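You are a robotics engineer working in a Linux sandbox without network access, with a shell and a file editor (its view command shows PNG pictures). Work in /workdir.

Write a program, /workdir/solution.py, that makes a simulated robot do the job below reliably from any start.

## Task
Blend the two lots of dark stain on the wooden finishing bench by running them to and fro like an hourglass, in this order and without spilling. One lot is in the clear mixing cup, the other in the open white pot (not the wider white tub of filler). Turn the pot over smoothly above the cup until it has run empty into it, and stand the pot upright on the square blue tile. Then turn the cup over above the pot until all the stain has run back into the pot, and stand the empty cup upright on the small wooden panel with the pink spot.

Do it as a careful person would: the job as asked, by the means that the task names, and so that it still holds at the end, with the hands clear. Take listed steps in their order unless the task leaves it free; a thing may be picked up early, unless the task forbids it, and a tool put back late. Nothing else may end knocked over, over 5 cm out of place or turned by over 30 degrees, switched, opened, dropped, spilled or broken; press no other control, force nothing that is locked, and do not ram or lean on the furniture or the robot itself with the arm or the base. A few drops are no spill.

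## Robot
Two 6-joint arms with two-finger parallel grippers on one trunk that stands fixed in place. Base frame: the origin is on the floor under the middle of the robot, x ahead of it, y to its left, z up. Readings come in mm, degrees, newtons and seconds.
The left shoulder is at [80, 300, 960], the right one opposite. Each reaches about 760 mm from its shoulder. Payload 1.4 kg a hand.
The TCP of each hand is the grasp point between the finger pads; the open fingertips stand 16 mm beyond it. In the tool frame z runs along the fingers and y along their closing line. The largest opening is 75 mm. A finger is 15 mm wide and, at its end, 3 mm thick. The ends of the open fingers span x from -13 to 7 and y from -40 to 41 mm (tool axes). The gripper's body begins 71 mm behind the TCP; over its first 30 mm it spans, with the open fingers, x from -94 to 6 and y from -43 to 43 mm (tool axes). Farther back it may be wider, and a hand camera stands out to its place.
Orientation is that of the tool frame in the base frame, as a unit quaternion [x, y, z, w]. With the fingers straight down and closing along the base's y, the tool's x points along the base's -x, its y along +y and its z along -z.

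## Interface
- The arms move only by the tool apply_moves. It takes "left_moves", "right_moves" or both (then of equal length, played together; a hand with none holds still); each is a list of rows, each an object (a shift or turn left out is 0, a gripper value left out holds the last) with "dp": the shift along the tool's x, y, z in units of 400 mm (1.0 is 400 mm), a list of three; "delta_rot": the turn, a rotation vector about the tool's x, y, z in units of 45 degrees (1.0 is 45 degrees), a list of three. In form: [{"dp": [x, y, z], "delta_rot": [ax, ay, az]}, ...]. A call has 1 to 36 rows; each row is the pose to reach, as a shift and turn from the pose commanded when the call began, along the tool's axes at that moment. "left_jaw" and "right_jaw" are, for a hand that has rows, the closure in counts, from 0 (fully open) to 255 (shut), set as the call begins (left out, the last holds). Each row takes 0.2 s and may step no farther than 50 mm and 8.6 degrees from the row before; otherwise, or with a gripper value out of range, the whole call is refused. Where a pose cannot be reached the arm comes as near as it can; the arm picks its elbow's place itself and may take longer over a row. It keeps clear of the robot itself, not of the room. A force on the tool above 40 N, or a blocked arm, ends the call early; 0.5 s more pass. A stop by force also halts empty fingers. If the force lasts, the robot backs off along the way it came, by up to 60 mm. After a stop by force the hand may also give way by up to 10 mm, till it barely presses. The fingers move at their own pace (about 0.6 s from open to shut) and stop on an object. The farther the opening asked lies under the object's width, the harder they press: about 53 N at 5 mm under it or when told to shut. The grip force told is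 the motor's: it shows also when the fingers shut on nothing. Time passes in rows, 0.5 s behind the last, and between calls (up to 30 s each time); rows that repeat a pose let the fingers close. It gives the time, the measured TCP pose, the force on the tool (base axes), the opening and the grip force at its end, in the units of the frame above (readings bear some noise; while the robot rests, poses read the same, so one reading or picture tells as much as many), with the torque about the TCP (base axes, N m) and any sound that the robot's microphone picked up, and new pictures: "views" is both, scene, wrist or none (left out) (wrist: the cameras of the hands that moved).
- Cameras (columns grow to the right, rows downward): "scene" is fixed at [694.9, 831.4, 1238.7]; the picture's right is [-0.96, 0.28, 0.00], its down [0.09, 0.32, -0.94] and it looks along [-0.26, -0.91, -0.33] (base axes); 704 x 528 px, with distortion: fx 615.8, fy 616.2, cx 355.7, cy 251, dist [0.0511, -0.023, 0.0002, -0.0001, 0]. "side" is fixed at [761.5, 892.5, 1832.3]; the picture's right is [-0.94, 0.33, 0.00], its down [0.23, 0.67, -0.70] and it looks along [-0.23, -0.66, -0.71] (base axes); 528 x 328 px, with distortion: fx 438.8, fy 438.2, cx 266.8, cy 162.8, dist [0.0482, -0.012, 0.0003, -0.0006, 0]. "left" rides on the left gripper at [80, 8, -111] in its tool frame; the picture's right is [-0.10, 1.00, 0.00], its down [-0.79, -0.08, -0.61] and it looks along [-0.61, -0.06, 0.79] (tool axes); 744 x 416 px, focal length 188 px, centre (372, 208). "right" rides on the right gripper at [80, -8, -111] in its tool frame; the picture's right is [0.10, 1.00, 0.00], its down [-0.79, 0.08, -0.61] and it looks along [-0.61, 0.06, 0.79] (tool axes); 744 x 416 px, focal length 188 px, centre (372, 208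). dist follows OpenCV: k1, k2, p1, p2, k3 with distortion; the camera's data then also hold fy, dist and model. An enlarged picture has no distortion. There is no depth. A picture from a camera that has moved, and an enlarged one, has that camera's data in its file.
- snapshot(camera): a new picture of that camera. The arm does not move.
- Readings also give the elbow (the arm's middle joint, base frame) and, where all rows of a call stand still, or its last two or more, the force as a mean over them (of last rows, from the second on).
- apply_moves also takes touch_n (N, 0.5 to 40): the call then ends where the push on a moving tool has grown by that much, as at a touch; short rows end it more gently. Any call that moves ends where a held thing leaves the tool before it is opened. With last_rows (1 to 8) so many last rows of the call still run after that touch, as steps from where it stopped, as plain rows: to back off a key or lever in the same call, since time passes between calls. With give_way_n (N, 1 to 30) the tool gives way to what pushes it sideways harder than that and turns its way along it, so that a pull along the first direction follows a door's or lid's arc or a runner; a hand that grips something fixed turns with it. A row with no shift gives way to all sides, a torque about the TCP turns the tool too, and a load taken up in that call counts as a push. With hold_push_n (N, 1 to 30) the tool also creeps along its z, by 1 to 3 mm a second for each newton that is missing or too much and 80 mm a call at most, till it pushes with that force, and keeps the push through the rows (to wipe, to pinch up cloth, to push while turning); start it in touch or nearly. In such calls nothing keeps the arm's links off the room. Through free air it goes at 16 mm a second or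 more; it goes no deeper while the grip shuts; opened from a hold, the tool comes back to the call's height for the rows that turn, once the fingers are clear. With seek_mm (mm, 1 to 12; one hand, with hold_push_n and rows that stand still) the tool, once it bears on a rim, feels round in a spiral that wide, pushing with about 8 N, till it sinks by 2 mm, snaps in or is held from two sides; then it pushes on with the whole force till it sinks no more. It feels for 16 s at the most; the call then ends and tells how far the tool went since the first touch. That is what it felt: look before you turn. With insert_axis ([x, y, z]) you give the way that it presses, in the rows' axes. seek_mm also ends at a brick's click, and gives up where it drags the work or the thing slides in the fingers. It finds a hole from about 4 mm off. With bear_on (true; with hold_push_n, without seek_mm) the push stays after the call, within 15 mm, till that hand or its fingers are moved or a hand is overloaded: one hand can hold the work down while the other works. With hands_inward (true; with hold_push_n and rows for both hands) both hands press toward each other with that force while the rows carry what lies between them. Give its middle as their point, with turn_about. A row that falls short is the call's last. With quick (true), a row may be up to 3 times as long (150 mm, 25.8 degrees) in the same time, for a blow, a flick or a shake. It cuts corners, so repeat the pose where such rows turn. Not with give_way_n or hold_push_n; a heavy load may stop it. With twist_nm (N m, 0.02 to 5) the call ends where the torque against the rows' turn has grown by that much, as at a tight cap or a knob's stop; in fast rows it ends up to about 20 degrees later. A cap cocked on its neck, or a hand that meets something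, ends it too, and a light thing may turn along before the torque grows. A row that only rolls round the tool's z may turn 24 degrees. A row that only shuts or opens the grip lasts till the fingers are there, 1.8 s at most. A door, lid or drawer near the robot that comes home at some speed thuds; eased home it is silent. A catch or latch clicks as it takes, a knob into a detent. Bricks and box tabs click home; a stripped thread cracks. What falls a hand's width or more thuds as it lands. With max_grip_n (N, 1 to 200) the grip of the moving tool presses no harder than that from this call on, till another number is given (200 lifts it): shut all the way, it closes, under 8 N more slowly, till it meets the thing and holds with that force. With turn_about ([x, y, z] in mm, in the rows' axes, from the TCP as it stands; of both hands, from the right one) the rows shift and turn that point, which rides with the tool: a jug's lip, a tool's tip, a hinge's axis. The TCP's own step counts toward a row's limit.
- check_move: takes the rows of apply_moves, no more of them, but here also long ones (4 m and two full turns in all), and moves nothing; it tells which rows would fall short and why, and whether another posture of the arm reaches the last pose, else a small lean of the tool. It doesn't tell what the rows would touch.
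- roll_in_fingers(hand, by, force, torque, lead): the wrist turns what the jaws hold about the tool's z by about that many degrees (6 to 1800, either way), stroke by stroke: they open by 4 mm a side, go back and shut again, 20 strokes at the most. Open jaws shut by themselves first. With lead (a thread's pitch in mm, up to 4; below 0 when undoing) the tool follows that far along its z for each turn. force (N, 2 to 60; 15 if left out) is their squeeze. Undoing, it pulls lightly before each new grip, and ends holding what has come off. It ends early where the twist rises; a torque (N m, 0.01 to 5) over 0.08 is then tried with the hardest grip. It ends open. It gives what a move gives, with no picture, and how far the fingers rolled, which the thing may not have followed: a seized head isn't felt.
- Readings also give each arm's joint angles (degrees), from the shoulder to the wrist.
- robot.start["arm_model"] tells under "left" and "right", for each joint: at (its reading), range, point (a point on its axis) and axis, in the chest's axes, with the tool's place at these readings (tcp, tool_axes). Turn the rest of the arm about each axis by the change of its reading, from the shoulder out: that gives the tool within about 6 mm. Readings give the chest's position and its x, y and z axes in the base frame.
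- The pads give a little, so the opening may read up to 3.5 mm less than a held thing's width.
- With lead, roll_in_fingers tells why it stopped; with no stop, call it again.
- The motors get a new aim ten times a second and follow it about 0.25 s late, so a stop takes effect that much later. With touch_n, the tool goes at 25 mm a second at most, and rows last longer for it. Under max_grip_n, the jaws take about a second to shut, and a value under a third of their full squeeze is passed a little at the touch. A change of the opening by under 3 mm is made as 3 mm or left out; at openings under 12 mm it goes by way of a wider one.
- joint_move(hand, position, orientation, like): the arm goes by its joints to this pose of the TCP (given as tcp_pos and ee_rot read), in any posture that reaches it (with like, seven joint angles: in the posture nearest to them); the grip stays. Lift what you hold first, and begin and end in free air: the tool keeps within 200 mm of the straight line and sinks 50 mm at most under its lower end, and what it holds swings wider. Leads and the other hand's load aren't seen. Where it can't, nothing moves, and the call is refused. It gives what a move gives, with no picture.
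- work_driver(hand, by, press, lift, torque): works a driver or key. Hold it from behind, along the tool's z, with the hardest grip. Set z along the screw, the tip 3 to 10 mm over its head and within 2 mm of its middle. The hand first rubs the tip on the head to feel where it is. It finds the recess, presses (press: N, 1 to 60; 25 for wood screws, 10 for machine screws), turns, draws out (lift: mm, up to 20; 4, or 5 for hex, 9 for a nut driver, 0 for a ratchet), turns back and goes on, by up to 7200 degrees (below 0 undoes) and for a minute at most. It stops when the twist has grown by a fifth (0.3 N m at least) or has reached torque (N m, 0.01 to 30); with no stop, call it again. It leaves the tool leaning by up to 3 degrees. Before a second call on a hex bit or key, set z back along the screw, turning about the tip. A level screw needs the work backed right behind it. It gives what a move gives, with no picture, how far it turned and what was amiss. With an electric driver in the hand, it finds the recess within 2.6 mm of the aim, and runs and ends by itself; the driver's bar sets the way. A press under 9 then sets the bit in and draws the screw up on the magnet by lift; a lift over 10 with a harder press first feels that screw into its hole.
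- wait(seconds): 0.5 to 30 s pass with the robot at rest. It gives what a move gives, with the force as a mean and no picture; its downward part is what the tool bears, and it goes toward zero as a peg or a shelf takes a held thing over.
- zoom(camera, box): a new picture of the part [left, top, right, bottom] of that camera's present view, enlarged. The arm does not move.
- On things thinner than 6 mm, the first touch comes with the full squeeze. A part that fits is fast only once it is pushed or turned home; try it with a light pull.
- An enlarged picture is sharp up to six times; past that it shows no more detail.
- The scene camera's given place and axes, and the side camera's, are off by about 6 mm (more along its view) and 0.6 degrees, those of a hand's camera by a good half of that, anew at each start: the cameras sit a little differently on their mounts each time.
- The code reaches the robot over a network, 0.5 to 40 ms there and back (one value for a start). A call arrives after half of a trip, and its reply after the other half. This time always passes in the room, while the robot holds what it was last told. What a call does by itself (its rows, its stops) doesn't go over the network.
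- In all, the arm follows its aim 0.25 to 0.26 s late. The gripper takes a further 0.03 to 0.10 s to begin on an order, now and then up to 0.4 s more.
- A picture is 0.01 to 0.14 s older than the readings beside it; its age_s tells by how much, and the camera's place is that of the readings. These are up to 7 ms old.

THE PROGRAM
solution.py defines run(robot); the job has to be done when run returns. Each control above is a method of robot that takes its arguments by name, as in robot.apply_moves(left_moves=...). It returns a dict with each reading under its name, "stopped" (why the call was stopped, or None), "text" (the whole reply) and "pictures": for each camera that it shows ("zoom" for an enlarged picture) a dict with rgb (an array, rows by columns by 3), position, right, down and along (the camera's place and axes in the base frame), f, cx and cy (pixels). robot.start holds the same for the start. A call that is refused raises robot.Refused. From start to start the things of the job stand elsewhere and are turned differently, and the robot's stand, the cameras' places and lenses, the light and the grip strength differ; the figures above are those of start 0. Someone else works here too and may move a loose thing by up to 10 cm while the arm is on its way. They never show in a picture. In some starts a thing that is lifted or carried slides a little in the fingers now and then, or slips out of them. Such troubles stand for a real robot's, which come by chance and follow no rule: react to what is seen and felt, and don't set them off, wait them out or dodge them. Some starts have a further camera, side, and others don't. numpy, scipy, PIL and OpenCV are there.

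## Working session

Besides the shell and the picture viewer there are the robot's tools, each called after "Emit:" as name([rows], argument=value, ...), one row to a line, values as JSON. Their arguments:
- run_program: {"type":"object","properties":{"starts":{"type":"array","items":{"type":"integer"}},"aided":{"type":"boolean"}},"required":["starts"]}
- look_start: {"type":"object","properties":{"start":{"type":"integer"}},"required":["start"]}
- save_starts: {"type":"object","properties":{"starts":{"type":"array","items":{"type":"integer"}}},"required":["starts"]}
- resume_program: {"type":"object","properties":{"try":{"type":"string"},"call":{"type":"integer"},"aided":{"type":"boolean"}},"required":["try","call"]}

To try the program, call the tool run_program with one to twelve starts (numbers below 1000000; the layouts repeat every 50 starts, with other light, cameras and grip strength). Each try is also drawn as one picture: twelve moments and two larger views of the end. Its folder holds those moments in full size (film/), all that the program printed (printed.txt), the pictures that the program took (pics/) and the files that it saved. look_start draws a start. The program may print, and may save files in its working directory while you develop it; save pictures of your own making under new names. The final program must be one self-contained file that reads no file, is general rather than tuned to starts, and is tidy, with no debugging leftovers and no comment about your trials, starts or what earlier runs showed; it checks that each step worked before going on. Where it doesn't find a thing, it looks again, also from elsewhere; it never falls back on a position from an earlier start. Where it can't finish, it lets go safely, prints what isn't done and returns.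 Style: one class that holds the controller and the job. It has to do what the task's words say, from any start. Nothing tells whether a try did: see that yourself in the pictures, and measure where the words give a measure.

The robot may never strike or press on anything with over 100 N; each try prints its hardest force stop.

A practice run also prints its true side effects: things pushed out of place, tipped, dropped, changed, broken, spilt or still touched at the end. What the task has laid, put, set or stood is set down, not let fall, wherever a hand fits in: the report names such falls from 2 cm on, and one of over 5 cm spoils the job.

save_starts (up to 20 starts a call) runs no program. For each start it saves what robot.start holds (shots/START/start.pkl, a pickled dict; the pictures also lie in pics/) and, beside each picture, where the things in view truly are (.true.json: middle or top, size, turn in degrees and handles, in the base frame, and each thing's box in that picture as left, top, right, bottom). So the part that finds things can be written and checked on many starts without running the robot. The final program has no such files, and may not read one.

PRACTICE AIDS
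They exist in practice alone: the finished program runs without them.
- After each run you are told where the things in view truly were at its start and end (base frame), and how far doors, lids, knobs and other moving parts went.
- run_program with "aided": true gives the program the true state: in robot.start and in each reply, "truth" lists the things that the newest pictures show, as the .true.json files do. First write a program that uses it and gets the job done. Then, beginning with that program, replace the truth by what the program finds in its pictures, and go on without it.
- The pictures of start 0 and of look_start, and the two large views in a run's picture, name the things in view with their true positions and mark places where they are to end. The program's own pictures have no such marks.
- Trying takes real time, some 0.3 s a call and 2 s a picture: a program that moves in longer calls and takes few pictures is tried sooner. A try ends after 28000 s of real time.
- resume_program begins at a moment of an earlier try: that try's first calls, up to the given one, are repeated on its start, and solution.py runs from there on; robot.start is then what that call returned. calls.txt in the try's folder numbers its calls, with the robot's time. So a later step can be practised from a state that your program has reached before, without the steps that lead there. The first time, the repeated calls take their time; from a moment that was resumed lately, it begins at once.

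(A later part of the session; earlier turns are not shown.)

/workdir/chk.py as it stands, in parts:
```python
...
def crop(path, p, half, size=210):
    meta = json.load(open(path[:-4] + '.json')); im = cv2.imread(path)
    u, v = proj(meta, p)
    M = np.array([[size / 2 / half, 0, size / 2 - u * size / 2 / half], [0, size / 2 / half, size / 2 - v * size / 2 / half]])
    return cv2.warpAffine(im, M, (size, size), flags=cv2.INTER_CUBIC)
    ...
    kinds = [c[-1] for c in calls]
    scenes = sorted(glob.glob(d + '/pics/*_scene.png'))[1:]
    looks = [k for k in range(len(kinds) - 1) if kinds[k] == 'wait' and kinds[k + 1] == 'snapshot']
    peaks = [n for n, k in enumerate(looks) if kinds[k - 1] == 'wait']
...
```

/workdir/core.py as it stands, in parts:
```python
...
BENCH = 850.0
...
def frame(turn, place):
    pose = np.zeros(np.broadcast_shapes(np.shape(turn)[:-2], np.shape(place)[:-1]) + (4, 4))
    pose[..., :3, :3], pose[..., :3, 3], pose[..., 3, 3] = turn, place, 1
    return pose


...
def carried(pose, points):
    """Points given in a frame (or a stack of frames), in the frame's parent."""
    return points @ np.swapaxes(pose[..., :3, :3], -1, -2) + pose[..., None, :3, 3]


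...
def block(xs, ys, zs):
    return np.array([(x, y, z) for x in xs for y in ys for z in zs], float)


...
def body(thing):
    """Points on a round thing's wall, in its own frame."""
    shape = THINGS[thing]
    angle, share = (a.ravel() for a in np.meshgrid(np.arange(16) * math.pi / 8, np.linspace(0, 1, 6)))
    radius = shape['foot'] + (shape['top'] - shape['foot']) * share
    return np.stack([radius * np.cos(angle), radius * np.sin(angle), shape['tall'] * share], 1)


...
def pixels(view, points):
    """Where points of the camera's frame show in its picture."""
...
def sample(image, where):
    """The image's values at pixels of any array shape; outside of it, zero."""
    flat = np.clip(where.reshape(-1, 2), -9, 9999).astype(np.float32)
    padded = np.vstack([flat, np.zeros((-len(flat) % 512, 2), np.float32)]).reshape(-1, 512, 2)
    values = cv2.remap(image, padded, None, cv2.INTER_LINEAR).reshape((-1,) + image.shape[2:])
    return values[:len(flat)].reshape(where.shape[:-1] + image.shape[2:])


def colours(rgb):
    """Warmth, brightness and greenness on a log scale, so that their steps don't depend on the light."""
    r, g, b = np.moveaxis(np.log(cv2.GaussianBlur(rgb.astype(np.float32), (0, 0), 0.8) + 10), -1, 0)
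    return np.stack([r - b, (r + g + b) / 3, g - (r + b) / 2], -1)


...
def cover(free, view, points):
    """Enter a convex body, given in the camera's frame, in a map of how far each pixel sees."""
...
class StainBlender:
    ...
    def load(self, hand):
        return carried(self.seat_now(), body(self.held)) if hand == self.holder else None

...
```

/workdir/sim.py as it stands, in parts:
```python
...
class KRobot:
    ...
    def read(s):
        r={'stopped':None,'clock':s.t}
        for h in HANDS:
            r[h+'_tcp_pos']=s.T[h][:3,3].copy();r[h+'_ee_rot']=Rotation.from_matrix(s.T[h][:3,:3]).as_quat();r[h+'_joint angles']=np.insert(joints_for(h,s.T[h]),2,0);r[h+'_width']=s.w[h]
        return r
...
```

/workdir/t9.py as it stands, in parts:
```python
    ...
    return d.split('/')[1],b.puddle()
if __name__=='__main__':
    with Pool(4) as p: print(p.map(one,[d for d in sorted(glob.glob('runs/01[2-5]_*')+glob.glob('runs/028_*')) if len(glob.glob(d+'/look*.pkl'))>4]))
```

Emit:
run_program(starts=[409,428,429,430,431,432,433,434,436,437,438,439])

```text
start 409: the program ran to its end; ended at 253 s after 240 calls; force stops 0; side effects: none; picture: runs/035_start409/film.png
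truly, at the start (base frame, mm): stain pot middle [677.0, -22.0, 900.0], turned 162.0 degrees; mixing cup middle [578.0, 105.0, 895.0], turned -22.0 degrees; wall tile middle [631.0, -206.0, 853.0], turned 129.0 degrees; filled panel middle [682.0, 290.0, 859.0], turned -90.0 degrees; spray can middle [610.0, -330.0, 933.0], turned 90.0 degrees; spray can button middle [610.0, -330.0, 1027.0], slid to -0.0 (shut 0.0, open 4.0); filler tub middle [642.0, 450.0, 900.0], turned -90.0 degrees; sanding drawer middle [694.0, -140.0, 663.0], slid to 0.0 (shut 0.0, open 360.0); painted slat middle [802.0, 410.0, 860.0], turned -90.0 degrees; mixer speed dial middle [710.0, 605.0, 905.0], turned to 0.0 degrees (shut 0.0, open 160.0)
truly, at the end (base frame, mm): stain pot middle [633.0, -204.0, 907.0], turned 146.0 degrees; mixing cup middle [690.0, 290.0, 913.0], turned -19.0 degrees; wall tile middle [631.0, -206.0, 853.0], turned 129.0 degrees; filled panel middle [682.0, 290.0, 859.0], turned -90.0 degrees; spray can button middle [610.0, -330.0, 1027.0], slid to -0.0 (shut 0.0, open 4.0); spray can middle [610.0, -330.0, 933.0], turned 90.0 degrees; hood fan switch middle [575.0, -480.0, 1378.0], turned to -0.0 degrees (shut 0.0, open 50.0); filler tub middle [642.0, 450.0, 900.0], turned -90.0 degrees
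truly, parts that move: spray can button slides from 0 (shut) to 4 (open) mm: -0 at the start, -0 to -0 on the way, -0 at the end; sanding drawer slides from 0 (shut) to 360 (open) mm: 0 at the start, 0 to 0 on the way, 0 at the end; mixer speed dial turns from 0 (shut) to 160 (open) degrees: 0 at the start, 0 to 0 on the way, 0 at the end; hood fan switch turns from 0 (shut) to 50 (open) degrees: -0 at the start, -0 to -0 on the way, -0 at the end
The stain is blended; the pot stands on the tile and the cup on the panel.

start 428: the program ran to its end; ended at 646 s after 624 calls; force stops 0; side effects: none; picture: runs/035_start428/film.png
truly, at the start (base frame, mm): stain pot middle [589.0, -61.0, 900.0], turned 160.0 degrees; mixing cup middle [743.0, 144.0, 895.0], turned 2.0 degrees; wall tile middle [715.0, -208.0, 853.0], turned 44.0 degrees; filled panel middle [582.0, 186.0, 859.0], turned -99.0 degrees; spray can middle [610.0, -380.0, 933.0], turned 90.0 degrees; filler tub middle [641.0, 400.0, 900.0], turned -90.0 degrees; spray can button middle [610.0, -380.0, 1027.0], slid to -0.0 (shut 0.0, open 4.0); sanding drawer middle [694.0, -190.0, 663.0], slid to 0.0 (shut 0.0, open 360.0); mixer speed dial middle [710.0, 555.0, 905.0], turned to 0.0 degrees (shut 0.0, open 160.0); painted slat middle [801.0, 360.0, 860.0], turned -90.0 degrees
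truly, at the end (base frame, mm): stain pot middle [720.0, -208.0, 907.0], turned 108.0 degrees; mixing cup middle [584.0, 186.0, 913.0], turned 61.0 degrees; wall tile middle [715.0, -208.0, 853.0], turned 44.0 degrees; filled panel middle [582.0, 186.0, 859.0], turned -99.0 degrees; spray can button middle [610.0, -380.0, 1027.0], slid to -0.0 (shut 0.0, open 4.0); spray can middle [610.0, -380.0, 933.0], turned 90.0 degrees; filler tub middle [641.0, 400.0, 900.0], turned -90.0 degrees; hood fan switch middle [575.0, -530.0, 1378.0], turned to -0.0 degrees (shut 0.0, open 50.0)
truly, parts that move: spray can button slides from 0 (shut) to 4 (open) mm: -0 at the start, -0 to -0 on the way, -0 at the end; sanding drawer slides from 0 (shut) to 360 (open) mm: 0 at the start, 0 to 0 on the way, 0 at the end; mixer speed dial turns from 0 (shut) to 160 (open) degrees: 0 at the start, 0 to 0 on the way, 0 at the end; hood fan switch turns from 0 (shut) to 50 (open) degrees: -0 at the start, -0 to -0 on the way, -0 at the end
Interrupted: stopped in row 7 (left hand): the held thing left the tool; the commanded pose is now the measured one
Interrupted: stopped in row 8 (left hand): the held thing left the tool; the commanded pose is now the measured one
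The stain is blended; the pot stands on the tile and the cup on the panel.

start 429: the program ran to its end; ended at 336 s after 328 calls; force stops 0; side effects: none; picture: runs/035_start429/film.png
truly, at the start (base frame, mm): stain pot middle [612.0, 14.0, 900.0], turned 164.0 degrees; mixing cup middle [747.0, 20.0, 895.0], turned -154.0 degrees; wall tile middle [581.0, -220.0, 853.0], turned 93.0 degrees; filled panel middle [671.0, 264.0, 859.0], turned 0.0 degrees; spray can middle [610.0, -330.0, 933.0], turned 90.0 degrees; spray can button middle [610.0, -330.0, 1027.0], slid to -0.0 (shut 0.0, open 4.0); filler tub middle [647.0, 450.0, 900.0], turned -90.0 degrees; sanding drawer middle [694.0, -140.0, 663.0], slid to 0.0 (shut 0.0, open 360.0); painted slat middle [807.0, 410.0, 860.0], turned -90.0 degrees; mixer speed dial middle [710.0, 605.0, 905.0], turned to 0.0 degrees (shut 0.0, open 160.0)
truly, at the end (base frame, mm): stain pot middle [585.0, -220.0, 907.0], turned -176.0 degrees; mixing cup middle [676.0, 265.0, 913.0], turned -80.0 degrees; wall tile middle [581.0, -220.0, 853.0], turned 93.0 degrees; filled panel middle [671.0, 264.0, 859.0], turned -1.0 degrees; spray can button middle [610.0, -330.0, 1027.0], slid to -0.0 (shut 0.0, open 4.0); spray can middle [610.0, -330.0, 933.0], turned 90.0 degrees; hood fan switch middle [575.0, -480.0, 1378.0], turned to -0.0 degrees (shut 0.0, open 50.0); filler tub middle [647.0, 450.0, 900.0], turned -90.0 degrees
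truly, parts that move: spray can button slides from 0 (shut) to 4 (open) mm: -0 at the start, -0 to -0 on the way, -0 at the end; sanding drawer slides from 0 (shut) to 360 (open) mm: 0 at the start, 0 to 0 on the way, 0 at the end; mixer speed dial turns from 0 (shut) to 160 (open) degrees: 0 at the start, 0 to 0 on the way, 0 at the end; hood fan switch turns from 0 (shut) to 50 (open) degrees: -0 at the start, -0 to -0 on the way, -0 at the end
The stain is blended; the pot stands on the tile and the cup on the panel.

start 430: the program ran to its end; ended at 251 s after 242 calls; force stops 0; side effects: none; picture: runs/035_start430/film.png
truly, at the start (base frame, mm): stain pot middle [666.0, -55.0, 900.0], turned -93.0 degrees; mixing cup middle [573.0, 82.0, 895.0], turned -124.0 degrees; wall tile middle [563.0, -235.0, 853.0], turned 180.0 degrees; filled panel middle [609.0, 240.0, 859.0], turned -90.0 degrees; filler tub middle [569.0, 400.0, 900.0], turned -90.0 degrees; spray can middle [610.0, -380.0, 933.0], turned 90.0 degrees; spray can button middle [610.0, -380.0, 1027.0], slid to -0.0 (shut 0.0, open 4.0); painted slat middle [729.0, 360.0, 860.0], turned -90.0 degrees; sanding drawer middle [694.0, -190.0, 663.0], slid to 0.0 (shut 0.0, open 360.0); mixer speed dial middle [710.0, 555.0, 905.0], turned to 0.0 degrees (shut 0.0, open 160.0); wax tin middle [789.0, 140.0, 864.0], turned -90.0 degrees; painted slat middle [819.0, 360.0, 860.0], turned -90.0 degrees; primer dish middle [809.0, -160.0, 873.0], turned -180.0 degrees
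truly, at the end (base frame, mm): stain pot middle [567.0, -232.0, 907.0], turned -97.0 degrees; mixing cup middle [617.0, 237.0, 913.0], turned -109.0 degrees; wall tile middle [563.0, -235.0, 853.0], turned 180.0 degrees; filled panel middle [609.0, 240.0, 859.0], turned -90.0 degrees; spray can button middle [610.0, -380.0, 1027.0], slid to -0.0 (shut 0.0, open 4.0); spray can middle [610.0, -380.0, 933.0], turned 90.0 degrees; filler tub middle [569.0, 400.0, 900.0], turned -90.0 degrees; hood fan switch middle [575.0, -530.0, 1378.0], turned to -0.0 degrees (shut 0.0, open 50.0); painted slat middle [729.0, 360.0, 860.0], turned -90.0 degrees
truly, parts that move: spray can button slides from 0 (shut) to 4 (open) mm: -0 at the start, -0 to -0 on the way, -0 at the end; sanding drawer slides from 0 (shut) to 360 (open) mm: 0 at the start, 0 to 0 on the way, 0 at the end; mixer speed dial turns from 0 (shut) to 160 (open) degrees: 0 at the start, 0 to 0 on the way, 0 at the end; hood fan switch turns from 0 (shut) to 50 (open) degrees: -0 at the start, -0 to -0 on the way, -0 at the end
The stain is blended; the pot stands on the tile and the cup on the panel.

start 431: the program ran to its end; ended at 275 s after 277 calls; force stops 0; side effects: none; picture: runs/035_start431/film.png
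truly, at the start (base frame, mm): stain pot middle [635.0, -61.0, 900.0], turned -62.0 degrees; mixing cup middle [635.0, 82.0, 895.0], turned -136.0 degrees; wall tile middle [630.0, -205.0, 853.0], turned -1.0 degrees; filled panel middle [595.0, 218.0, 859.0], turned 1.0 degrees; spray can middle [560.0, -330.0, 933.0], turned 90.0 degrees; filler tub middle [560.0, 398.0, 900.0], turned -90.0 degrees; spray can button middle [560.0, -330.0, 1027.0], slid to -0.0 (shut 0.0, open 4.0); painted slat middle [720.0, 358.0, 860.0], turned -90.0 degrees; sanding drawer middle [644.0, -140.0, 663.0], slid to 0.0 (shut 0.0, open 360.0); mixer speed dial middle [660.0, 605.0, 905.0], turned to 0.0 degrees (shut 0.0, open 160.0); wax tin middle [780.0, 138.0, 864.0], turned -90.0 degrees; painted slat middle [810.0, 358.0, 860.0], turned -90.0 degrees; primer dish middle [800.0, -162.0, 873.0], turned -180.0 degrees
truly, at the end (base frame, mm): stain pot middle [634.0, -205.0, 907.0], turned -92.0 degrees; mixing cup middle [600.0, 218.0, 913.0], turned -127.0 degrees; wall tile middle [630.0, -205.0, 853.0], turned -1.0 degrees; filled panel middle [595.0, 218.0, 859.0], turned 1.0 degrees; spray can button middle [560.0, -330.0, 1027.0], slid to -0.0 (shut 0.0, open 4.0); spray can middle [560.0, -330.0, 933.0], turned 90.0 degrees; filler tub middle [560.0, 398.0, 900.0], turned -90.0 degrees; hood fan switch middle [525.0, -480.0, 1378.0], turned to -0.0 degrees (shut 0.0, open 50.0); painted slat middle [720.0, 358.0, 860.0], turned -90.0 degrees
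truly, parts that move: spray can button slides from 0 (shut) to 4 (open) mm: -0 at the start, -0 to -0 on the way, -0 at the end; sanding drawer slides from 0 (shut) to 360 (open) mm: 0 at the start, 0 to 0 on the way, 0 at the end; mixer speed dial turns from 0 (shut) to 160 (open) degrees: 0 at the start, 0 to 0 on the way, 0 at the end; hood fan switch turns from 0 (shut) to 50 (open) degrees: -0 at the start, -0 to -0 on the way, -0 at the end
The stain is blended; the pot stands on the tile and the cup on the panel.

start 432: the program ran to its end; ended at 241 s after 228 calls; force stops 0; side effects: none; picture: runs/035_start432/film.png
truly, at the start (base frame, mm): stain pot middle [577.0, -35.0, 900.0], turned 75.0 degrees; mixing cup middle [517.0, 131.0, 895.0], turned 175.0 degrees; wall tile middle [575.0, -207.0, 853.0], turned 94.0 degrees; filled panel middle [566.0, 290.0, 859.0], turned -90.0 degrees; spray can middle [560.0, -330.0, 933.0], turned 90.0 degrees; filler tub middle [526.0, 450.0, 900.0], turned -90.0 degrees; spray can button middle [560.0, -330.0, 1027.0], slid to -0.0 (shut 0.0, open 4.0); painted slat middle [686.0, 410.0, 860.0], turned -90.0 degrees; wax tin middle [746.0, 190.0, 864.0], turned -90.0 degrees; sanding drawer middle [644.0, -140.0, 663.0], slid to 0.0 (shut 0.0, open 360.0); painted slat middle [776.0, 410.0, 860.0], turned -90.0 degrees; primer dish middle [766.0, -110.0, 873.0], turned -180.0 degrees; oil dish middle [766.0, 50.0, 873.0], turned -180.0 degrees
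truly, at the end (base frame, mm): stain pot middle [582.0, -206.0, 907.0], turned 21.0 degrees; mixing cup middle [572.0, 291.0, 913.0], turned -173.0 degrees; wall tile middle [575.0, -207.0, 853.0], turned 94.0 degrees; filled panel middle [566.0, 290.0, 859.0], turned -90.0 degrees; spray can button middle [560.0, -330.0, 1027.0], slid to -0.0 (shut 0.0, open 4.0); spray can middle [560.0, -330.0, 933.0], turned 90.0 degrees; filler tub middle [526.0, 450.0, 900.0], turned -90.0 degrees; hood fan switch middle [525.0, -480.0, 1378.0], turned to -0.0 degrees (shut 0.0, open 50.0); painted slat middle [686.0, 410.0, 860.0], turned -90.0 degrees; wax tin middle [746.0, 190.0, 864.0], turned -90.0 degrees
truly, parts that move: spray can button slides from 0 (shut) to 4 (open) mm: -0 at the start, -0 to -0 on the way, -0 at the end; sanding drawer slides from 0 (shut) to 360 (open) mm: 0 at the start, 0 to 0 on the way, 0 at the end; hood fan switch turns from 0 (shut) to 50 (open) degrees: -0 at the start, -0 to -0 on the way, -0 at the end; mixer speed dial turns from 0 (shut) to 160 (open) degrees: 0 at the start, 0 to 0 on the way, 0 at the end
The stain is blended; the pot stands on the tile and the cup on the panel.

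start 433: the program ran to its end; ended at 227 s after 225 calls; force stops 0; side effects: none; picture: runs/035_start433/film.png
truly, at the start (base frame, mm): stain pot middle [577.0, -70.0, 900.0], turned -108.0 degrees; mixing cup middle [551.0, 103.0, 895.0], turned -165.0 degrees; wall tile middle [594.0, -237.0, 853.0], turned 132.0 degrees; filled panel middle [560.0, 229.0, 859.0], turned -1.0 degrees; spray can middle [560.0, -380.0, 933.0], turned 90.0 degrees; filler tub middle [588.0, 400.0, 900.0], turned -90.0 degrees; spray can button middle [560.0, -380.0, 1027.0], slid to -0.0 (shut 0.0, open 4.0); sanding drawer middle [644.0, -190.0, 663.0], slid to 0.0 (shut 0.0, open 360.0); painted slat middle [748.0, 360.0, 860.0], turned -90.0 degrees; mixer speed dial middle [660.0, 555.0, 905.0], turned to 0.0 degrees (shut 0.0, open 160.0); wax tin middle [808.0, 140.0, 864.0], turned -90.0 degrees; painted slat middle [838.0, 360.0, 860.0], turned -90.0 degrees
truly, at the end (base frame, mm): stain pot middle [595.0, -234.0, 907.0], turned -142.0 degrees; mixing cup middle [562.0, 231.0, 913.0], turned -163.0 degrees; wall tile middle [594.0, -237.0, 853.0], turned 132.0 degrees; filled panel middle [560.0, 229.0, 859.0], turned -1.0 degrees; spray can button middle [560.0, -380.0, 1027.0], slid to -0.0 (shut 0.0, open 4.0); spray can middle [560.0, -380.0, 933.0], turned 90.0 degrees; filler tub middle [588.0, 400.0, 900.0], turned -90.0 degrees; hood fan switch middle [525.0, -530.0, 1378.0], turned to -0.0 degrees (shut 0.0, open 50.0); mixer speed dial middle [660.0, 555.0, 905.0], turned to 0.0 degrees (shut 0.0, open 160.0)
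truly, parts that move: spray can button slides from 0 (shut) to 4 (open) mm: -0 at the start, -0 to -0 on the way, -0 at the end; sanding drawer slides from 0 (shut) to 360 (open) mm: 0 at the start, 0 to 0 on the way, 0 at the end; mixer speed dial turns from 0 (shut) to 160 (open) degrees: 0 at the start, 0 to 0 on the way, 0 at the end; hood fan switch turns from 0 (shut) to 50 (open) degrees: -0 at the start, -0 to -0 on the way, -0 at the end
The stain is blended; the pot stands on the tile and the cup on the panel.

start 434: the program ran to its end; ended at 286 s after 282 calls; force stops 0; side effects: none; picture: runs/035_start434/film.png
truly, at the start (base frame, mm): stain pot middle [593.0, 12.0, 900.0], turned -24.0 degrees; mixing cup middle [571.0, 144.0, 895.0], turned 85.0 degrees; wall tile middle [575.0, -155.0, 853.0], turned -130.0 degrees; filled panel middle [569.0, 280.0, 859.0], turned -11.0 degrees; spray can middle [560.0, -330.0, 933.0], turned 90.0 degrees; spray can button middle [560.0, -330.0, 1027.0], slid to -0.0 (shut 0.0, open 4.0); filler tub middle [590.0, 450.0, 900.0], turned -90.0 degrees; sanding drawer middle [644.0, -140.0, 663.0], slid to 0.0 (shut 0.0, open 360.0); painted slat middle [750.0, 410.0, 860.0], turned -90.0 degrees; mixer speed dial middle [660.0, 605.0, 905.0], turned to 0.0 degrees (shut 0.0, open 160.0); wax tin middle [810.0, 190.0, 864.0], turned -90.0 degrees
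truly, at the end (base frame, mm): stain pot middle [578.0, -155.0, 907.0], turned -55.0 degrees; mixing cup middle [573.0, 283.0, 913.0], turned 112.0 degrees; wall tile middle [575.0, -155.0, 853.0], turned -130.0 degrees; filled panel middle [569.0, 280.0, 859.0], turned -11.0 degrees; spray can button middle [560.0, -330.0, 1027.0], slid to -0.0 (shut 0.0, open 4.0); spray can middle [560.0, -330.0, 933.0], turned 90.0 degrees; hood fan switch middle [525.0, -480.0, 1378.0], turned to -0.0 degrees (shut 0.0, open 50.0); filler tub middle [590.0, 450.0, 900.0], turned -90.0 degrees
truly, parts that move: spray can button slides from 0 (shut) to 4 (open) mm: -0 at the start, -0 to -0 on the way, -0 at the end; sanding drawer slides from 0 (shut) to 360 (open) mm: 0 at the start, 0 to 0 on the way, 0 at the end; mixer speed dial turns from 0 (shut) to 160 (open) degrees: 0 at the start, 0 to 0 on the way, 0 at the end; hood fan switch turns from 0 (shut) to 50 (open) degrees: -0 at the start, -0 to -0 on the way, -0 at the end
The stain is blended; the pot stands on the tile and the cup on the panel.

start 436: the program ran to its end; ended at 287 s after 282 calls; force stops 0; side effects: none; picture: runs/035_start436/film.png
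truly, at the start (base frame, mm): stain pot middle [685.0, 35.0, 900.0], turned 85.0 degrees; mixing cup middle [646.0, 173.0, 895.0], turned 169.0 degrees; wall tile middle [578.0, -158.0, 853.0], turned 40.0 degrees; filled panel middle [585.0, 320.0, 859.0], turned -174.0 degrees; spray can middle [610.0, -280.0, 933.0], turned 90.0 degrees; spray can button middle [610.0, -280.0, 1027.0], slid to -0.0 (shut 0.0, open 4.0); filler tub middle [575.0, 500.0, 900.0], turned -90.0 degrees; painted slat middle [735.0, 460.0, 860.0], turned -90.0 degrees; wax tin middle [795.0, 240.0, 864.0], turned -90.0 degrees; sanding drawer middle [694.0, -90.0, 663.0], slid to 0.0 (shut 0.0, open 360.0)
truly, at the end (base frame, mm): stain pot middle [581.0, -157.0, 907.0], turned 69.0 degrees; mixing cup middle [589.0, 322.0, 913.0], turned -124.0 degrees; wall tile middle [578.0, -158.0, 853.0], turned 40.0 degrees; filled panel middle [585.0, 320.0, 859.0], turned -174.0 degrees; spray can button middle [610.0, -280.0, 1027.0], slid to -0.0 (shut 0.0, open 4.0); spray can middle [610.0, -280.0, 933.0], turned 90.0 degrees; hood fan switch middle [575.0, -430.0, 1378.0], turned to -0.0 degrees (shut 0.0, open 50.0); filler tub middle [575.0, 500.0, 900.0], turned -90.0 degrees
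truly, parts that move: spray can button slides from 0 (shut) to 4 (open) mm: -0 at the start, -0 to -0 on the way, -0 at the end; sanding drawer slides from 0 (shut) to 360 (open) mm: 0 at the start, 0 to 0 on the way, 0 at the end; hood fan switch turns from 0 (shut) to 50 (open) degrees: -0 at the start, -0 to -0 on the way, -0 at the end; mixer speed dial turns from 0 (shut) to 160 (open) degrees: 0 at the start, 0 to 0 on the way, 0 at the end
The stain is blended; the pot stands on the tile and the cup on the panel.
Not done cleanly: the bench shows a new dark patch, which may be spilt stain.

start 437: the program ran to its end; ended at 288 s after 278 calls; force stops 0; side effects: none; picture: runs/035_start437/film.png
truly, at the start (base frame, mm): stain pot middle [590.0, 85.0, 900.0], turned -13.0 degrees; mixing cup middle [630.0, 203.0, 895.0], turned -180.0 degrees; wall tile middle [526.0, -154.0, 853.0], turned -74.0 degrees; filled panel middle [600.0, 343.0, 859.0], turned -90.0 degrees; spray can middle [560.0, -330.0, 933.0], turned 90.0 degrees; spray can button middle [560.0, -330.0, 1027.0], slid to -0.0 (shut 0.0, open 4.0); filler tub middle [560.0, 503.0, 900.0], turned -90.0 degrees; painted slat middle [720.0, 463.0, 860.0], turned -90.0 degrees; sanding drawer middle [644.0, -140.0, 663.0], slid to 0.0 (shut 0.0, open 360.0); wax tin middle [780.0, 243.0, 864.0], turned -90.0 degrees; painted slat middle [810.0, 463.0, 860.0], turned -90.0 degrees; oil dish middle [800.0, 103.0, 873.0], turned -180.0 degrees
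truly, at the end (base frame, mm): stain pot middle [531.0, -153.0, 907.0], turned -16.0 degrees; mixing cup middle [605.0, 345.0, 913.0], turned -136.0 degrees; wall tile middle [526.0, -154.0, 853.0], turned -74.0 degrees; filled panel middle [600.0, 343.0, 859.0], turned -90.0 degrees; spray can button middle [560.0, -330.0, 1027.0], slid to -0.0 (shut 0.0, open 4.0); spray can middle [560.0, -330.0, 933.0], turned 90.0 degrees; hood fan switch middle [525.0, -480.0, 1378.0], turned to -0.0 degrees (shut 0.0, open 50.0); filler tub middle [560.0, 503.0, 900.0], turned -90.0 degrees; painted slat middle [720.0, 463.0, 860.0], turned -90.0 degrees
truly, parts that move: spray can button slides from 0 (shut) to 4 (open) mm: -0 at the start, -0 to -0 on the way, -0 at the end; sanding drawer slides from 0 (shut) to 360 (open) mm: 0 at the start, 0 to 0 on the way, 0 at the end; hood fan switch turns from 0 (shut) to 50 (open) degrees: -0 at the start, -0 to -0 on the way, -0 at the end; mixer speed dial turns from 0 (shut) to 160 (open) degrees: 0 at the start, 0 to 0 on the way, 0 at the end
The stain is blended; the pot stands on the tile and the cup on the panel.

start 438: the program ran to its end; ended at 281 s after 277 calls; force stops 0; side effects: none; picture: runs/035_start438/film.png
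truly, at the start (base frame, mm): stain pot middle [673.0, 45.0, 900.0], turned -95.0 degrees; mixing cup middle [540.0, 155.0, 895.0], turned -60.0 degrees; wall tile middle [627.0, -125.0, 853.0], turned -158.0 degrees; filled panel middle [556.0, 298.0, 859.0], turned -10.0 degrees; spray can middle [560.0, -330.0, 933.0], turned 90.0 degrees; spray can button middle [560.0, -330.0, 1027.0], slid to -0.0 (shut 0.0, open 4.0); filler tub middle [560.0, 485.0, 900.0], turned -90.0 degrees; painted slat middle [720.0, 445.0, 860.0], turned -90.0 degrees; sanding drawer middle [644.0, -140.0, 663.0], slid to 0.0 (shut 0.0, open 360.0); wax tin middle [780.0, 225.0, 864.0], turned -90.0 degrees; painted slat middle [810.0, 445.0, 860.0], turned -90.0 degrees; paint brush middle [840.0, -290.0, 858.0], turned 0.0 degrees
truly, at the end (base frame, mm): stain pot middle [629.0, -124.0, 907.0], turned -129.0 degrees; mixing cup middle [560.0, 299.0, 913.0], turned -33.0 degrees; wall tile middle [627.0, -125.0, 853.0], turned -158.0 degrees; filled panel middle [556.0, 298.0, 859.0], turned -11.0 degrees; spray can button middle [560.0, -330.0, 1027.0], slid to -0.0 (shut 0.0, open 4.0); spray can middle [560.0, -330.0, 933.0], turned 90.0 degrees; hood fan switch middle [525.0, -480.0, 1378.0], turned to -0.0 degrees (shut 0.0, open 50.0); filler tub middle [560.0, 485.0, 900.0], turned -90.0 degrees; painted slat middle [720.0, 445.0, 860.0], turned -90.0 degrees
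truly, parts that move: spray can button slides from 0 (shut) to 4 (open) mm: -0 at the start, -0 to -0 on the way, -0 at the end; sanding drawer slides from 0 (shut) to 360 (open) mm: 0 at the start, 0 to 0 on the way, 0 at the end; hood fan switch turns from 0 (shut) to 50 (open) degrees: -0 at the start, -0 to -0 on the way, -0 at the end; mixer speed dial turns from 0 (shut) to 160 (open) degrees: 0 at the start, 0 to 0 on the way, 0 at the end
The stain is blended; the pot stands on the tile and the cup on the panel.

start 439: the program ran to its end; ended at 293 s after 277 calls; force stops 0; side effects: none; picture: runs/035_start439/film.png
truly, at the start (base frame, mm): stain pot middle [554.0, -33.0, 900.0], turned 91.0 degrees; mixing cup middle [645.0, 74.0, 895.0], turned 83.0 degrees; wall tile middle [573.0, -205.0, 853.0], turned 5.0 degrees; filled panel middle [571.0, 223.0, 859.0], turned -12.0 degrees; spray can middle [560.0, -330.0, 933.0], turned 90.0 degrees; filler tub middle [560.0, 397.0, 900.0], turned -90.0 degrees; spray can button middle [560.0, -330.0, 1027.0], slid to -0.0 (shut 0.0, open 4.0); painted slat middle [720.0, 357.0, 860.0], turned -90.0 degrees; sanding drawer middle [644.0, -140.0, 663.0], slid to 0.0 (shut 0.0, open 360.0); mixer speed dial middle [660.0, 605.0, 905.0], turned to 0.0 degrees (shut 0.0, open 160.0); painted slat middle [810.0, 357.0, 860.0], turned -90.0 degrees; wax tin middle [780.0, 137.0, 864.0], turned -90.0 degrees; primer dish middle [800.0, -163.0, 873.0], turned -180.0 degrees
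truly, at the end (base frame, mm): stain pot middle [577.0, -204.0, 907.0], turned 66.0 degrees; mixing cup middle [573.0, 221.0, 913.0], turned 101.0 degrees; wall tile middle [573.0, -205.0, 853.0], turned 5.0 degrees; filled panel middle [571.0, 223.0, 859.0], turned -12.0 degrees; spray can button middle [560.0, -330.0, 1027.0], slid to -0.0 (shut 0.0, open 4.0); spray can middle [560.0, -330.0, 933.0], turned 90.0 degrees; filler tub middle [560.0, 397.0, 900.0], turned -90.0 degrees; hood fan switch middle [525.0, -480.0, 1378.0], turned to -0.0 degrees (shut 0.0, open 50.0); painted slat middle [720.0, 357.0, 860.0], turned -90.0 degrees
truly, parts that move: spray can button slides from 0 (shut) to 4 (open) mm: -0 at the start, -0 to -0 on the way, -0 at the end; sanding drawer slides from 0 (shut) to 360 (open) mm: 0 at the start, 0 to 0 on the way, 0 at the end; mixer speed dial turns from 0 (shut) to 160 (open) degrees: 0 at the start, 0 to 0 on the way, 0 at the end; hood fan switch turns from 0 (shut) to 50 (open) degrees: -0 at the start, -0 to -0 on the way, -0 at the end
The stain is blended; the pot stands on the tile and the cup on the panel.
```

```bash
cd /workdir
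python3 - <<'EOF'
import sys,glob,json,cv2,numpy as np
sys.path.insert(0,'/workdir')
from core import *
d='runs/035_start436';row=[]
for cam in ('scene','side'):
    fs=sorted(glob.glob(d+'/pics/*_%s.png'%cam))[1:]
    A,B=(cv2.imread(f) for f in (fs[0],fs[-1]))
    a,b=(colours(i[...,::-1]) for i in (A,B))
    v=json.load(open(fs[0][:-4]+'.json'))
    pose=frame(np.stack([v['right'],v['down'],v['along']],1),v['position'])
    pts=block(range(480,760,5),range(-300,400,5),(BENCH,))
    w=pixels(v,carried(inv(pose),pts));ch=sample(b-a,w)
    wet=(ch[:,0]>0.2)&(ch[:,1]<-0.2)
    print(cam,wet.sum(),np.median(ch[wet],0).round(2),np.median(pts[wet],0),np.median(ch,0).round(2))
    C=B.copy()
    for p in w[wet]: cv2.circle(C,(int(p[0]),int(p[1])),1,(0,255,0),-1)
    row.append(np.hstack([cv2.resize(i,(440,300)) for i in (A,B,C)]))
cv2.imwrite('v/wet.png',np.vstack(row))
EOF
```

```text
scene 217 [ 0.28 -0.32  0.03] [ 620. -195.  850.] [0.   0.01 0.  ]
side 182 [ 0.25 -0.65  0.03] [ 577.5 -122.5  850. ] [0. 0. 0.]
```

View /workdir/v/wet.png

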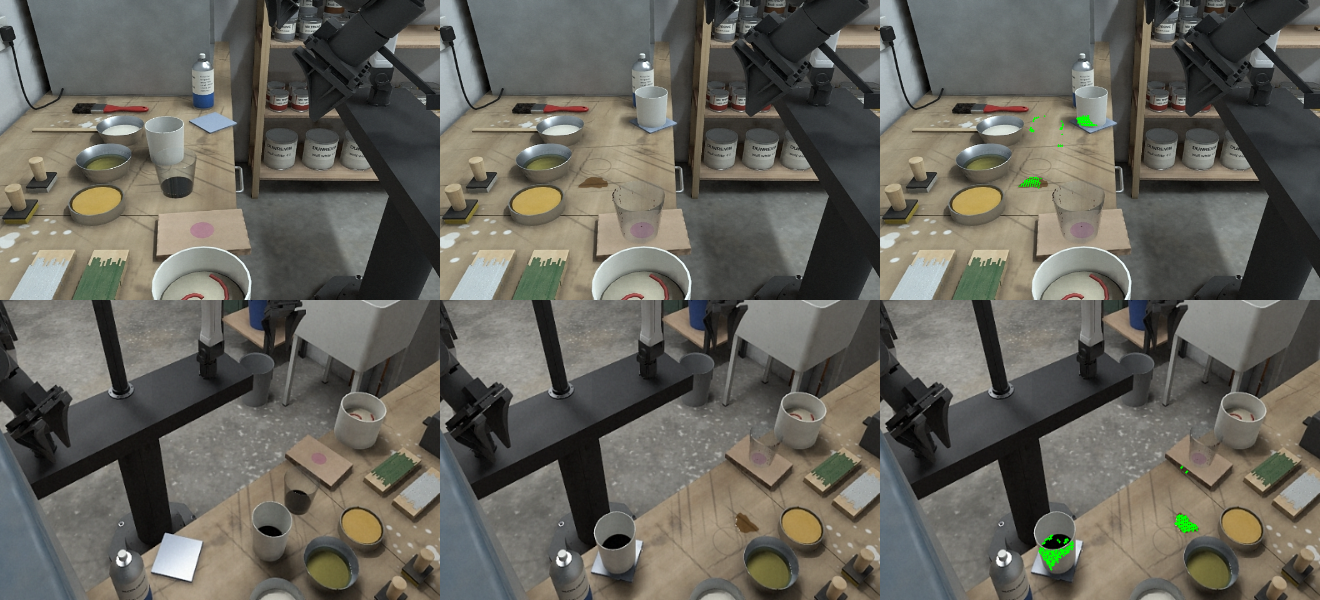

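```bash
cd /workdir && python3 - <<'EOF'
import glob,cv2,numpy as np,json
import sys; sys.argv=['x','v/tmp.png','runs/035_start436']
exec(open('chk.py').read())
d='runs/035_start436/pics/'
print([ (c[0],c[1],c[-1][:4]) for c in calls[12:42] if c[-1]!='snapshot'])
sc=sorted(glob.glob(d+'*_scene.png'))[1:]
rows=[]
for s in sc[3:6]:
    base=int(s.split('/')[-1][:3])
    fs={f.split('_')[-1][:-4]:f for k in range(base,base+4) for f in glob.glob(d+'%03d_*.png'%k)}
    r=np.hstack([crop(fs['scene'],(660,160,910),100,270),crop(fs['side'],(660,160,900),55,270),crop(fs['left'],(646,173,930),150,270)])
    cv2.putText(r,str(base),(3,16),0,.6,(0,255,255),2);rows.append(r)
cv2.imwrite('v/s436.png',np.vstack(rows))
EOF
```

```text
[('14', '29.7', 'appl'), ('15', '30.7', 'wait'), ('20', '33.0', 'appl'), ('21', '34.1', 'appl'), ('22', '36.3', 'appl'), ('23', '37.2', 'appl'), ('24', '39.1', 'appl'), ('25', '40.1', 'wait'), ('30', '43.7', 'appl'), ('31', '44.7', 'wait'), ('36', '48.0', 'appl'), ('37', '49.0', 'wait'), ('42', '52.1', 'appl')]
```

View /workdir/v/s436.png

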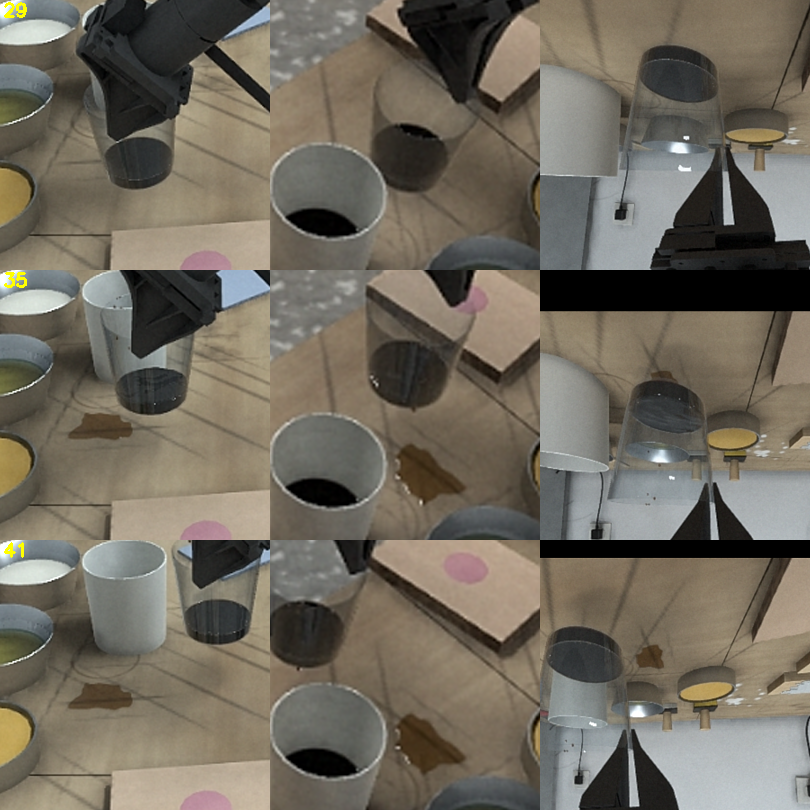

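```bash
cd /workdir && cat > scan.py <<'EOF'
"""Patch area (mm^2) per try from first and last fixed-camera pictures; and end-state crops."""
import sys,glob,json,cv2,numpy as np
sys.path.insert(0,'/workdir')
from core import *
def truth(n):
    T={}
    for f in glob.glob('shots/%d/pics/*.true.json'%(n%50)):
        for t in json.load(open(f))['things']: T[t['name']]=np.array(t['centre'])
    return T
def view_of(f):
    v=json.load(open(f[:-4]+'.json'));v['pose']=frame(np.stack([v['right'],v['down'],v['along']],1),v['position']);return v
def area(d):
    T=truth(int(d.split('start')[1]));out=[]
    for cam in ('scene','side'):
        fs=sorted(glob.glob(d+'/pics/*_%s.png'%cam))[1:]
        if not fs: continue
        a,b=(colours(cv2.imread(f)[...,::-1]) for f in (fs[0],fs[-1]));v=view_of(fs[0])
        free=np.full(a.shape[:2],1e4,np.float32)
        for n in ('stain pot','mixing cup','wall tile','filled panel'):
            cover(free,v,carried(inv(v['pose']),body('pot')*(1.45,1.45,1.3)+(*T[n][:2],BENCH-5)))
        pts=block(range(480,800,5),range(-300,400,5),(BENCH,));w=pixels(v,carried(inv(v['pose']),pts));ch=sample(b-a,w)
        out.append(int(25*((ch[:,0]>.2)&(ch[:,1]<-.2)&(sample(free,w)>5e3)).sum()))
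    return out
def crop(f,p,mm,size=125):
    v=view_of(f);q=carried(inv(v['pose']),np.array([p]));u=pixels(v,q)[0];k=size/2/(mm*v['f']/q[0,2])
    return cv2.warpAffine(cv2.imread(f),np.array([[k,0,size/2-u[0]*k],[0,k,size/2-u[1]*k]]),(size,size),flags=cv2.INTER_CUBIC)
if __name__=='__main__':
    ds=sys.argv[2:]
    print(' '.join('%s:%s'%(d.split('start')[1],max(a)) for d in ds if max(a:=area(d))>200))
    cols=[]
    for d in ds[-12:]:
        T=truth(int(d.split('start')[1]))
        fs=[sorted(glob.glob(d+'/pics/*_%s.png'%c))[-1] for c in ('scene','side')]
        c=np.vstack([crop(f,T[n]+(0,0,52),85) for n in ('wall tile','filled panel') for f in fs])
        cv2.putText(c,d.split('start')[1],(2,13),0,.5,(0,255,255),2);cols.append(c)
    cv2.imwrite(sys.argv[1],np.hstack(cols))
EOF
python3 scan.py v/end.png runs/029_* runs/030_* runs/031_* runs/035_*; for d in runs/035_*; do echo -n "${d#*start}:$(awk '$NF=="wait"&&p=="wait"{n++}{p=$NF}END{print n}' $d/calls.txt) "; done
```

```text
202:325 315:2050 325:15150 436:600
409:2 428:2 429:2 430:2 431:2 432:2 433:2 434:2 436:2 437:2 438:2 439:2 
```

View /workdir/v/end.png

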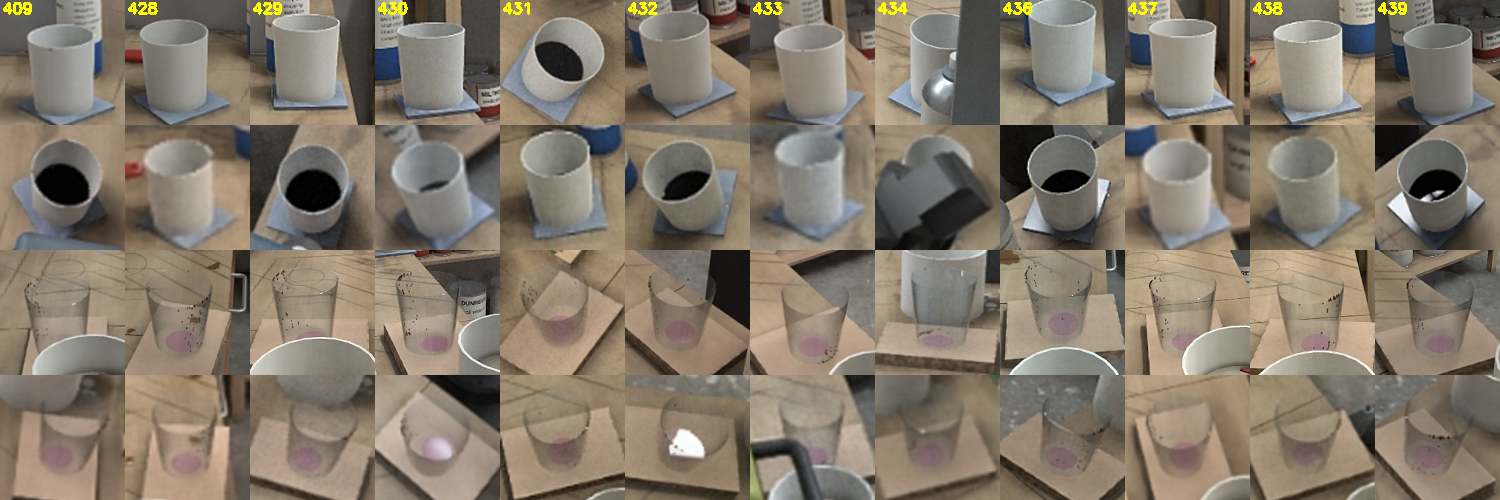

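```bash
cd /workdir && python3 - <<'EOF'
import glob,cv2,numpy as np,json
import sys; sys.argv=['x','v/tmp.png','runs/035_start428']
exec(open('chk.py').read())
d='runs/035_start428'
t={int(c[0]):c[1] for c in calls}
print(len(scenes),[ (p,t[looks[p]+1]) for p in peaks])
tiles=[]
for n in list(range(0,len(scenes),3))+[len(scenes)-1]:
    im=crop(scenes[n],(630,20,920),120,165)
    cv2.putText(im,'%d %ds'%(n,float(t[looks[n]+1])),(3,14),0,0.45,(0,255,255),1); tiles.append(im)
while len(tiles)%8: tiles.append(0*tiles[0])
cv2.imwrite('v/s428.png',np.vstack([np.hstack(tiles[k:k+8]) for k in range(0,len(tiles),8)]))
EOF
```

```text
83 [(52, '431.0'), (70, '556.4')]
```

View /workdir/v/s428.png

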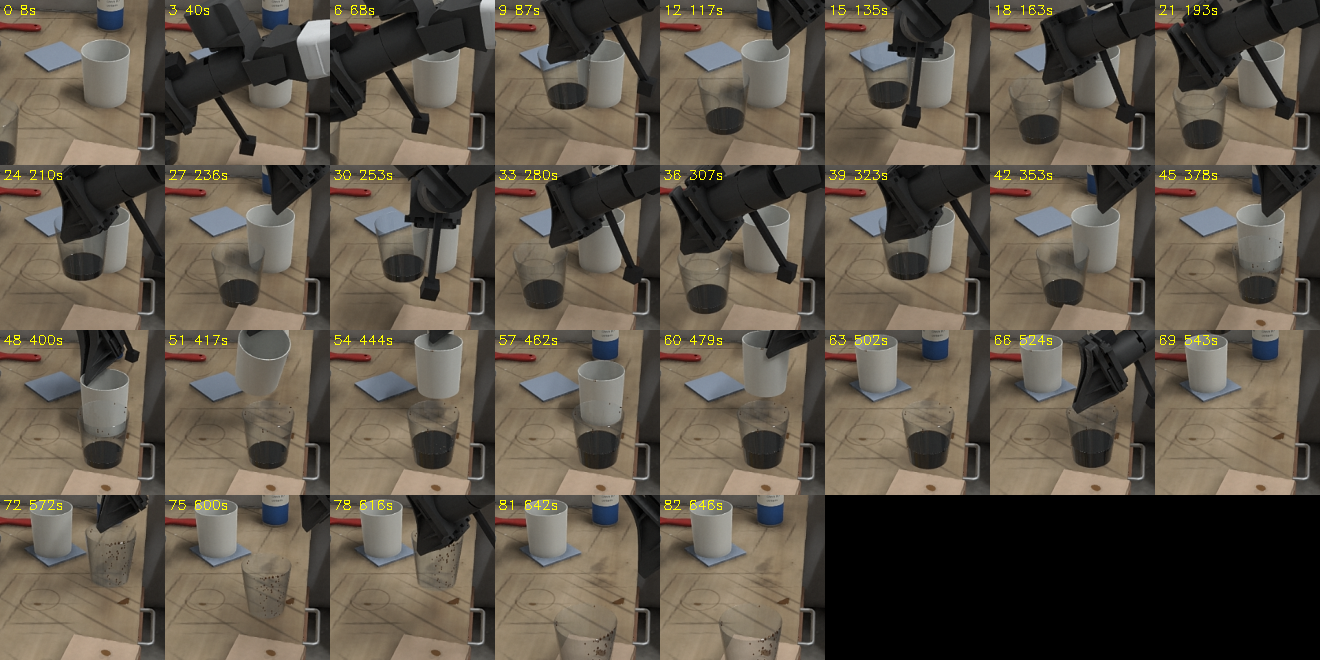

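```bash
cd /workdir; cat sim2.py | cut -c1-220; echo ------; cat sim.py | cut -c1-200 | head -70
```

```text
from sim import *
class M(K):
    def setup(s,rng,lay):
        s.rng=rng;s.edge=lay['can'][0]-100;s.when=rng.integers(0,5);s.cnt=0;s.lay=lay
    def disturb(s,thing):
        s.cnt+=1
        if s.cnt-1!=s.when: return
        for _ in range(100):
            a=s.rng.uniform(0,6.28);p=s.place_of(thing)[:2]+s.rng.uniform(50,100)*np.array([np.cos(a),np.sin(a)])
            if p[0]<s.edge+55 or p[0]>s.edge+240 or min(norm(p-SHOULDER[h][:2]) for h in HANDS)>735: continue
            if thing=='tile' and norm(p-SHOULDER['right'][:2])>680: continue
            if all(norm(p-s.place_of(o)[:2])>min(THINGS[o]['radius'],70)+min(THINGS[thing]['radius'],70)+8 for o in s.level if o not in(thing,s.held)):
                s.state[s.at[thing]][:2]=p;s.level[thing]=BENCH+THINGS[thing].get('raised',0);s.ev.append('**%s->%d,%d**'%(thing,*p));return
    def unmoved(s,thing=None,place=None):
        if thing and thing!=getattr(s,'last',None): s.disturb(thing)
        if thing: s.last=thing
        return super().unmoved(thing,place)
for seed in map(int,sys.argv[1:]):
    i=seed%50;r=KRobot();b=M(r,layout(i));b.setup(np.random.default_rng(seed),layout(i));t=time.time();o=io.StringIO()
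    with contextlib.redirect_stdout(o): b.run()
    res='' if 'blended' in o.getvalue() else 'FAIL '+o.getvalue().replace('\n',' ')
    print(seed,'%.0fs/%.0fs'%(time.time()-t,r.t),' '.join(b.ev),res,flush=True)
------
# kinematic fake robot for planner tests
from dv import *
import io,contextlib
LAY=pickle.load(open('/workdir/layouts.pkl','rb'))
class KRobot:
    Refused=KeyError
    def __init__(s):
        s.T={h:frame(pointing(0,90),(397,300*k,885)) for h,k in HANDS.items()};s.w={h:75 for h in HANDS};s.t=0;s.start=s.read();s.start['pictures']={}
    def read(s):
        r={'stopped':None,'clock':s.t}
        for h in HANDS:
            r[h+'_tcp_pos']=s.T[h][:3,3].copy();r[h+'_ee_rot']=Rotation.from_matrix(s.T[h][:3,:3]).as_quat();r[h+'_joint angles']=np.insert(joints_for(h,s.T[h]),2,0);r[h+'_width']=s.w[h]
        return r
    def wait(s,seconds): s.t+=seconds;return s.read()
    def apply_moves(s,**k):
        for h in HANDS:
            if h+'_jaw' in k: s.w[h]=6 if k[h+'_jaw']>250 else 37
            if h+'_moves' in k:
                A=s.T[h];s.t+=.5
                for m in k[h+'_moves']:
                    T=A@nudge(np.r_[np.array(m['delta_rot'])*45,np.array(m['dp'])*400]);q=joints_for(h,T);s.t+=.2
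                    assert np.abs(tool_at(h,q)-T).max()<.1
                    s.T[h]=T
        return s.read()
class K(StainBlender):
    def __init__(s,robot,lay):
        super().__init__(robot);s.ev=[]
        for k,p in lay.items(): s.reset(k,[*p,0],(1,1,1));s.level[k]=BENCH+THINGS[k].get('raised',0)
    def look(s): s.shown={k:{'a':1} for k in s.level}
    def find(s,*a): pass
    def stain_height(s):
        s.sh=getattr(s,'sh',0)+10;return 0 if s.held=='cup' else s.sh
    def sag(s,h,q): return 0
    def pick_up(s,h,v,seat):
        s.ev.append('%s:%s%+d/%d(%.1f)'%(h[0].upper(),v,side_of(seat),round(math.degrees(math.asin(-seat[2,2]))),s.plan_stand(h,v,seat,s.place_of(v))[0]));return super().pick_up(h,v,seat)
    def set_down(s,goal=None,place=None):
        e=s.plan_stand(s.holder,s.held,s.seat_now(),s.top_of(goal) if goal else place)[0]
        s.ev.append('>%s(%.1f)'%(goal or '%d,%d'%tuple(place[:2]),e));return super().set_down(goal,place)
    def pour(s,r):
        e,t,w=s.plan_pour(s.holder,s.held,s.seat_now(),r)[:3];s.ev.append('pour%d%s(%.1f)'%(t,'^'*int(w[3]>0),e));return super().pour(r)
core.FRICTION*=0
def layout(i):
    T={t['name']:t for t in LAY[i]};return {k:np.array(T[n]['centre'][:2]) for k,n in NAME.items()}
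if __name__=='__main__':
  for i in (map(int,sys.argv[1:]) if sys.argv[1:] else range(50)):
    r=KRobot();b=K(r,layout(i));t=time.time()
    o=io.StringIO()
    with contextlib.redirect_stdout(o): b.run()
    res='' if 'blended' in o.getvalue() else 'FAIL '+o.getvalue().replace('\n',' ')
    print(i,'%.0fs/%.0fs'%(time.time()-t,r.t),' '.join(b.ev),res,flush=True)
```

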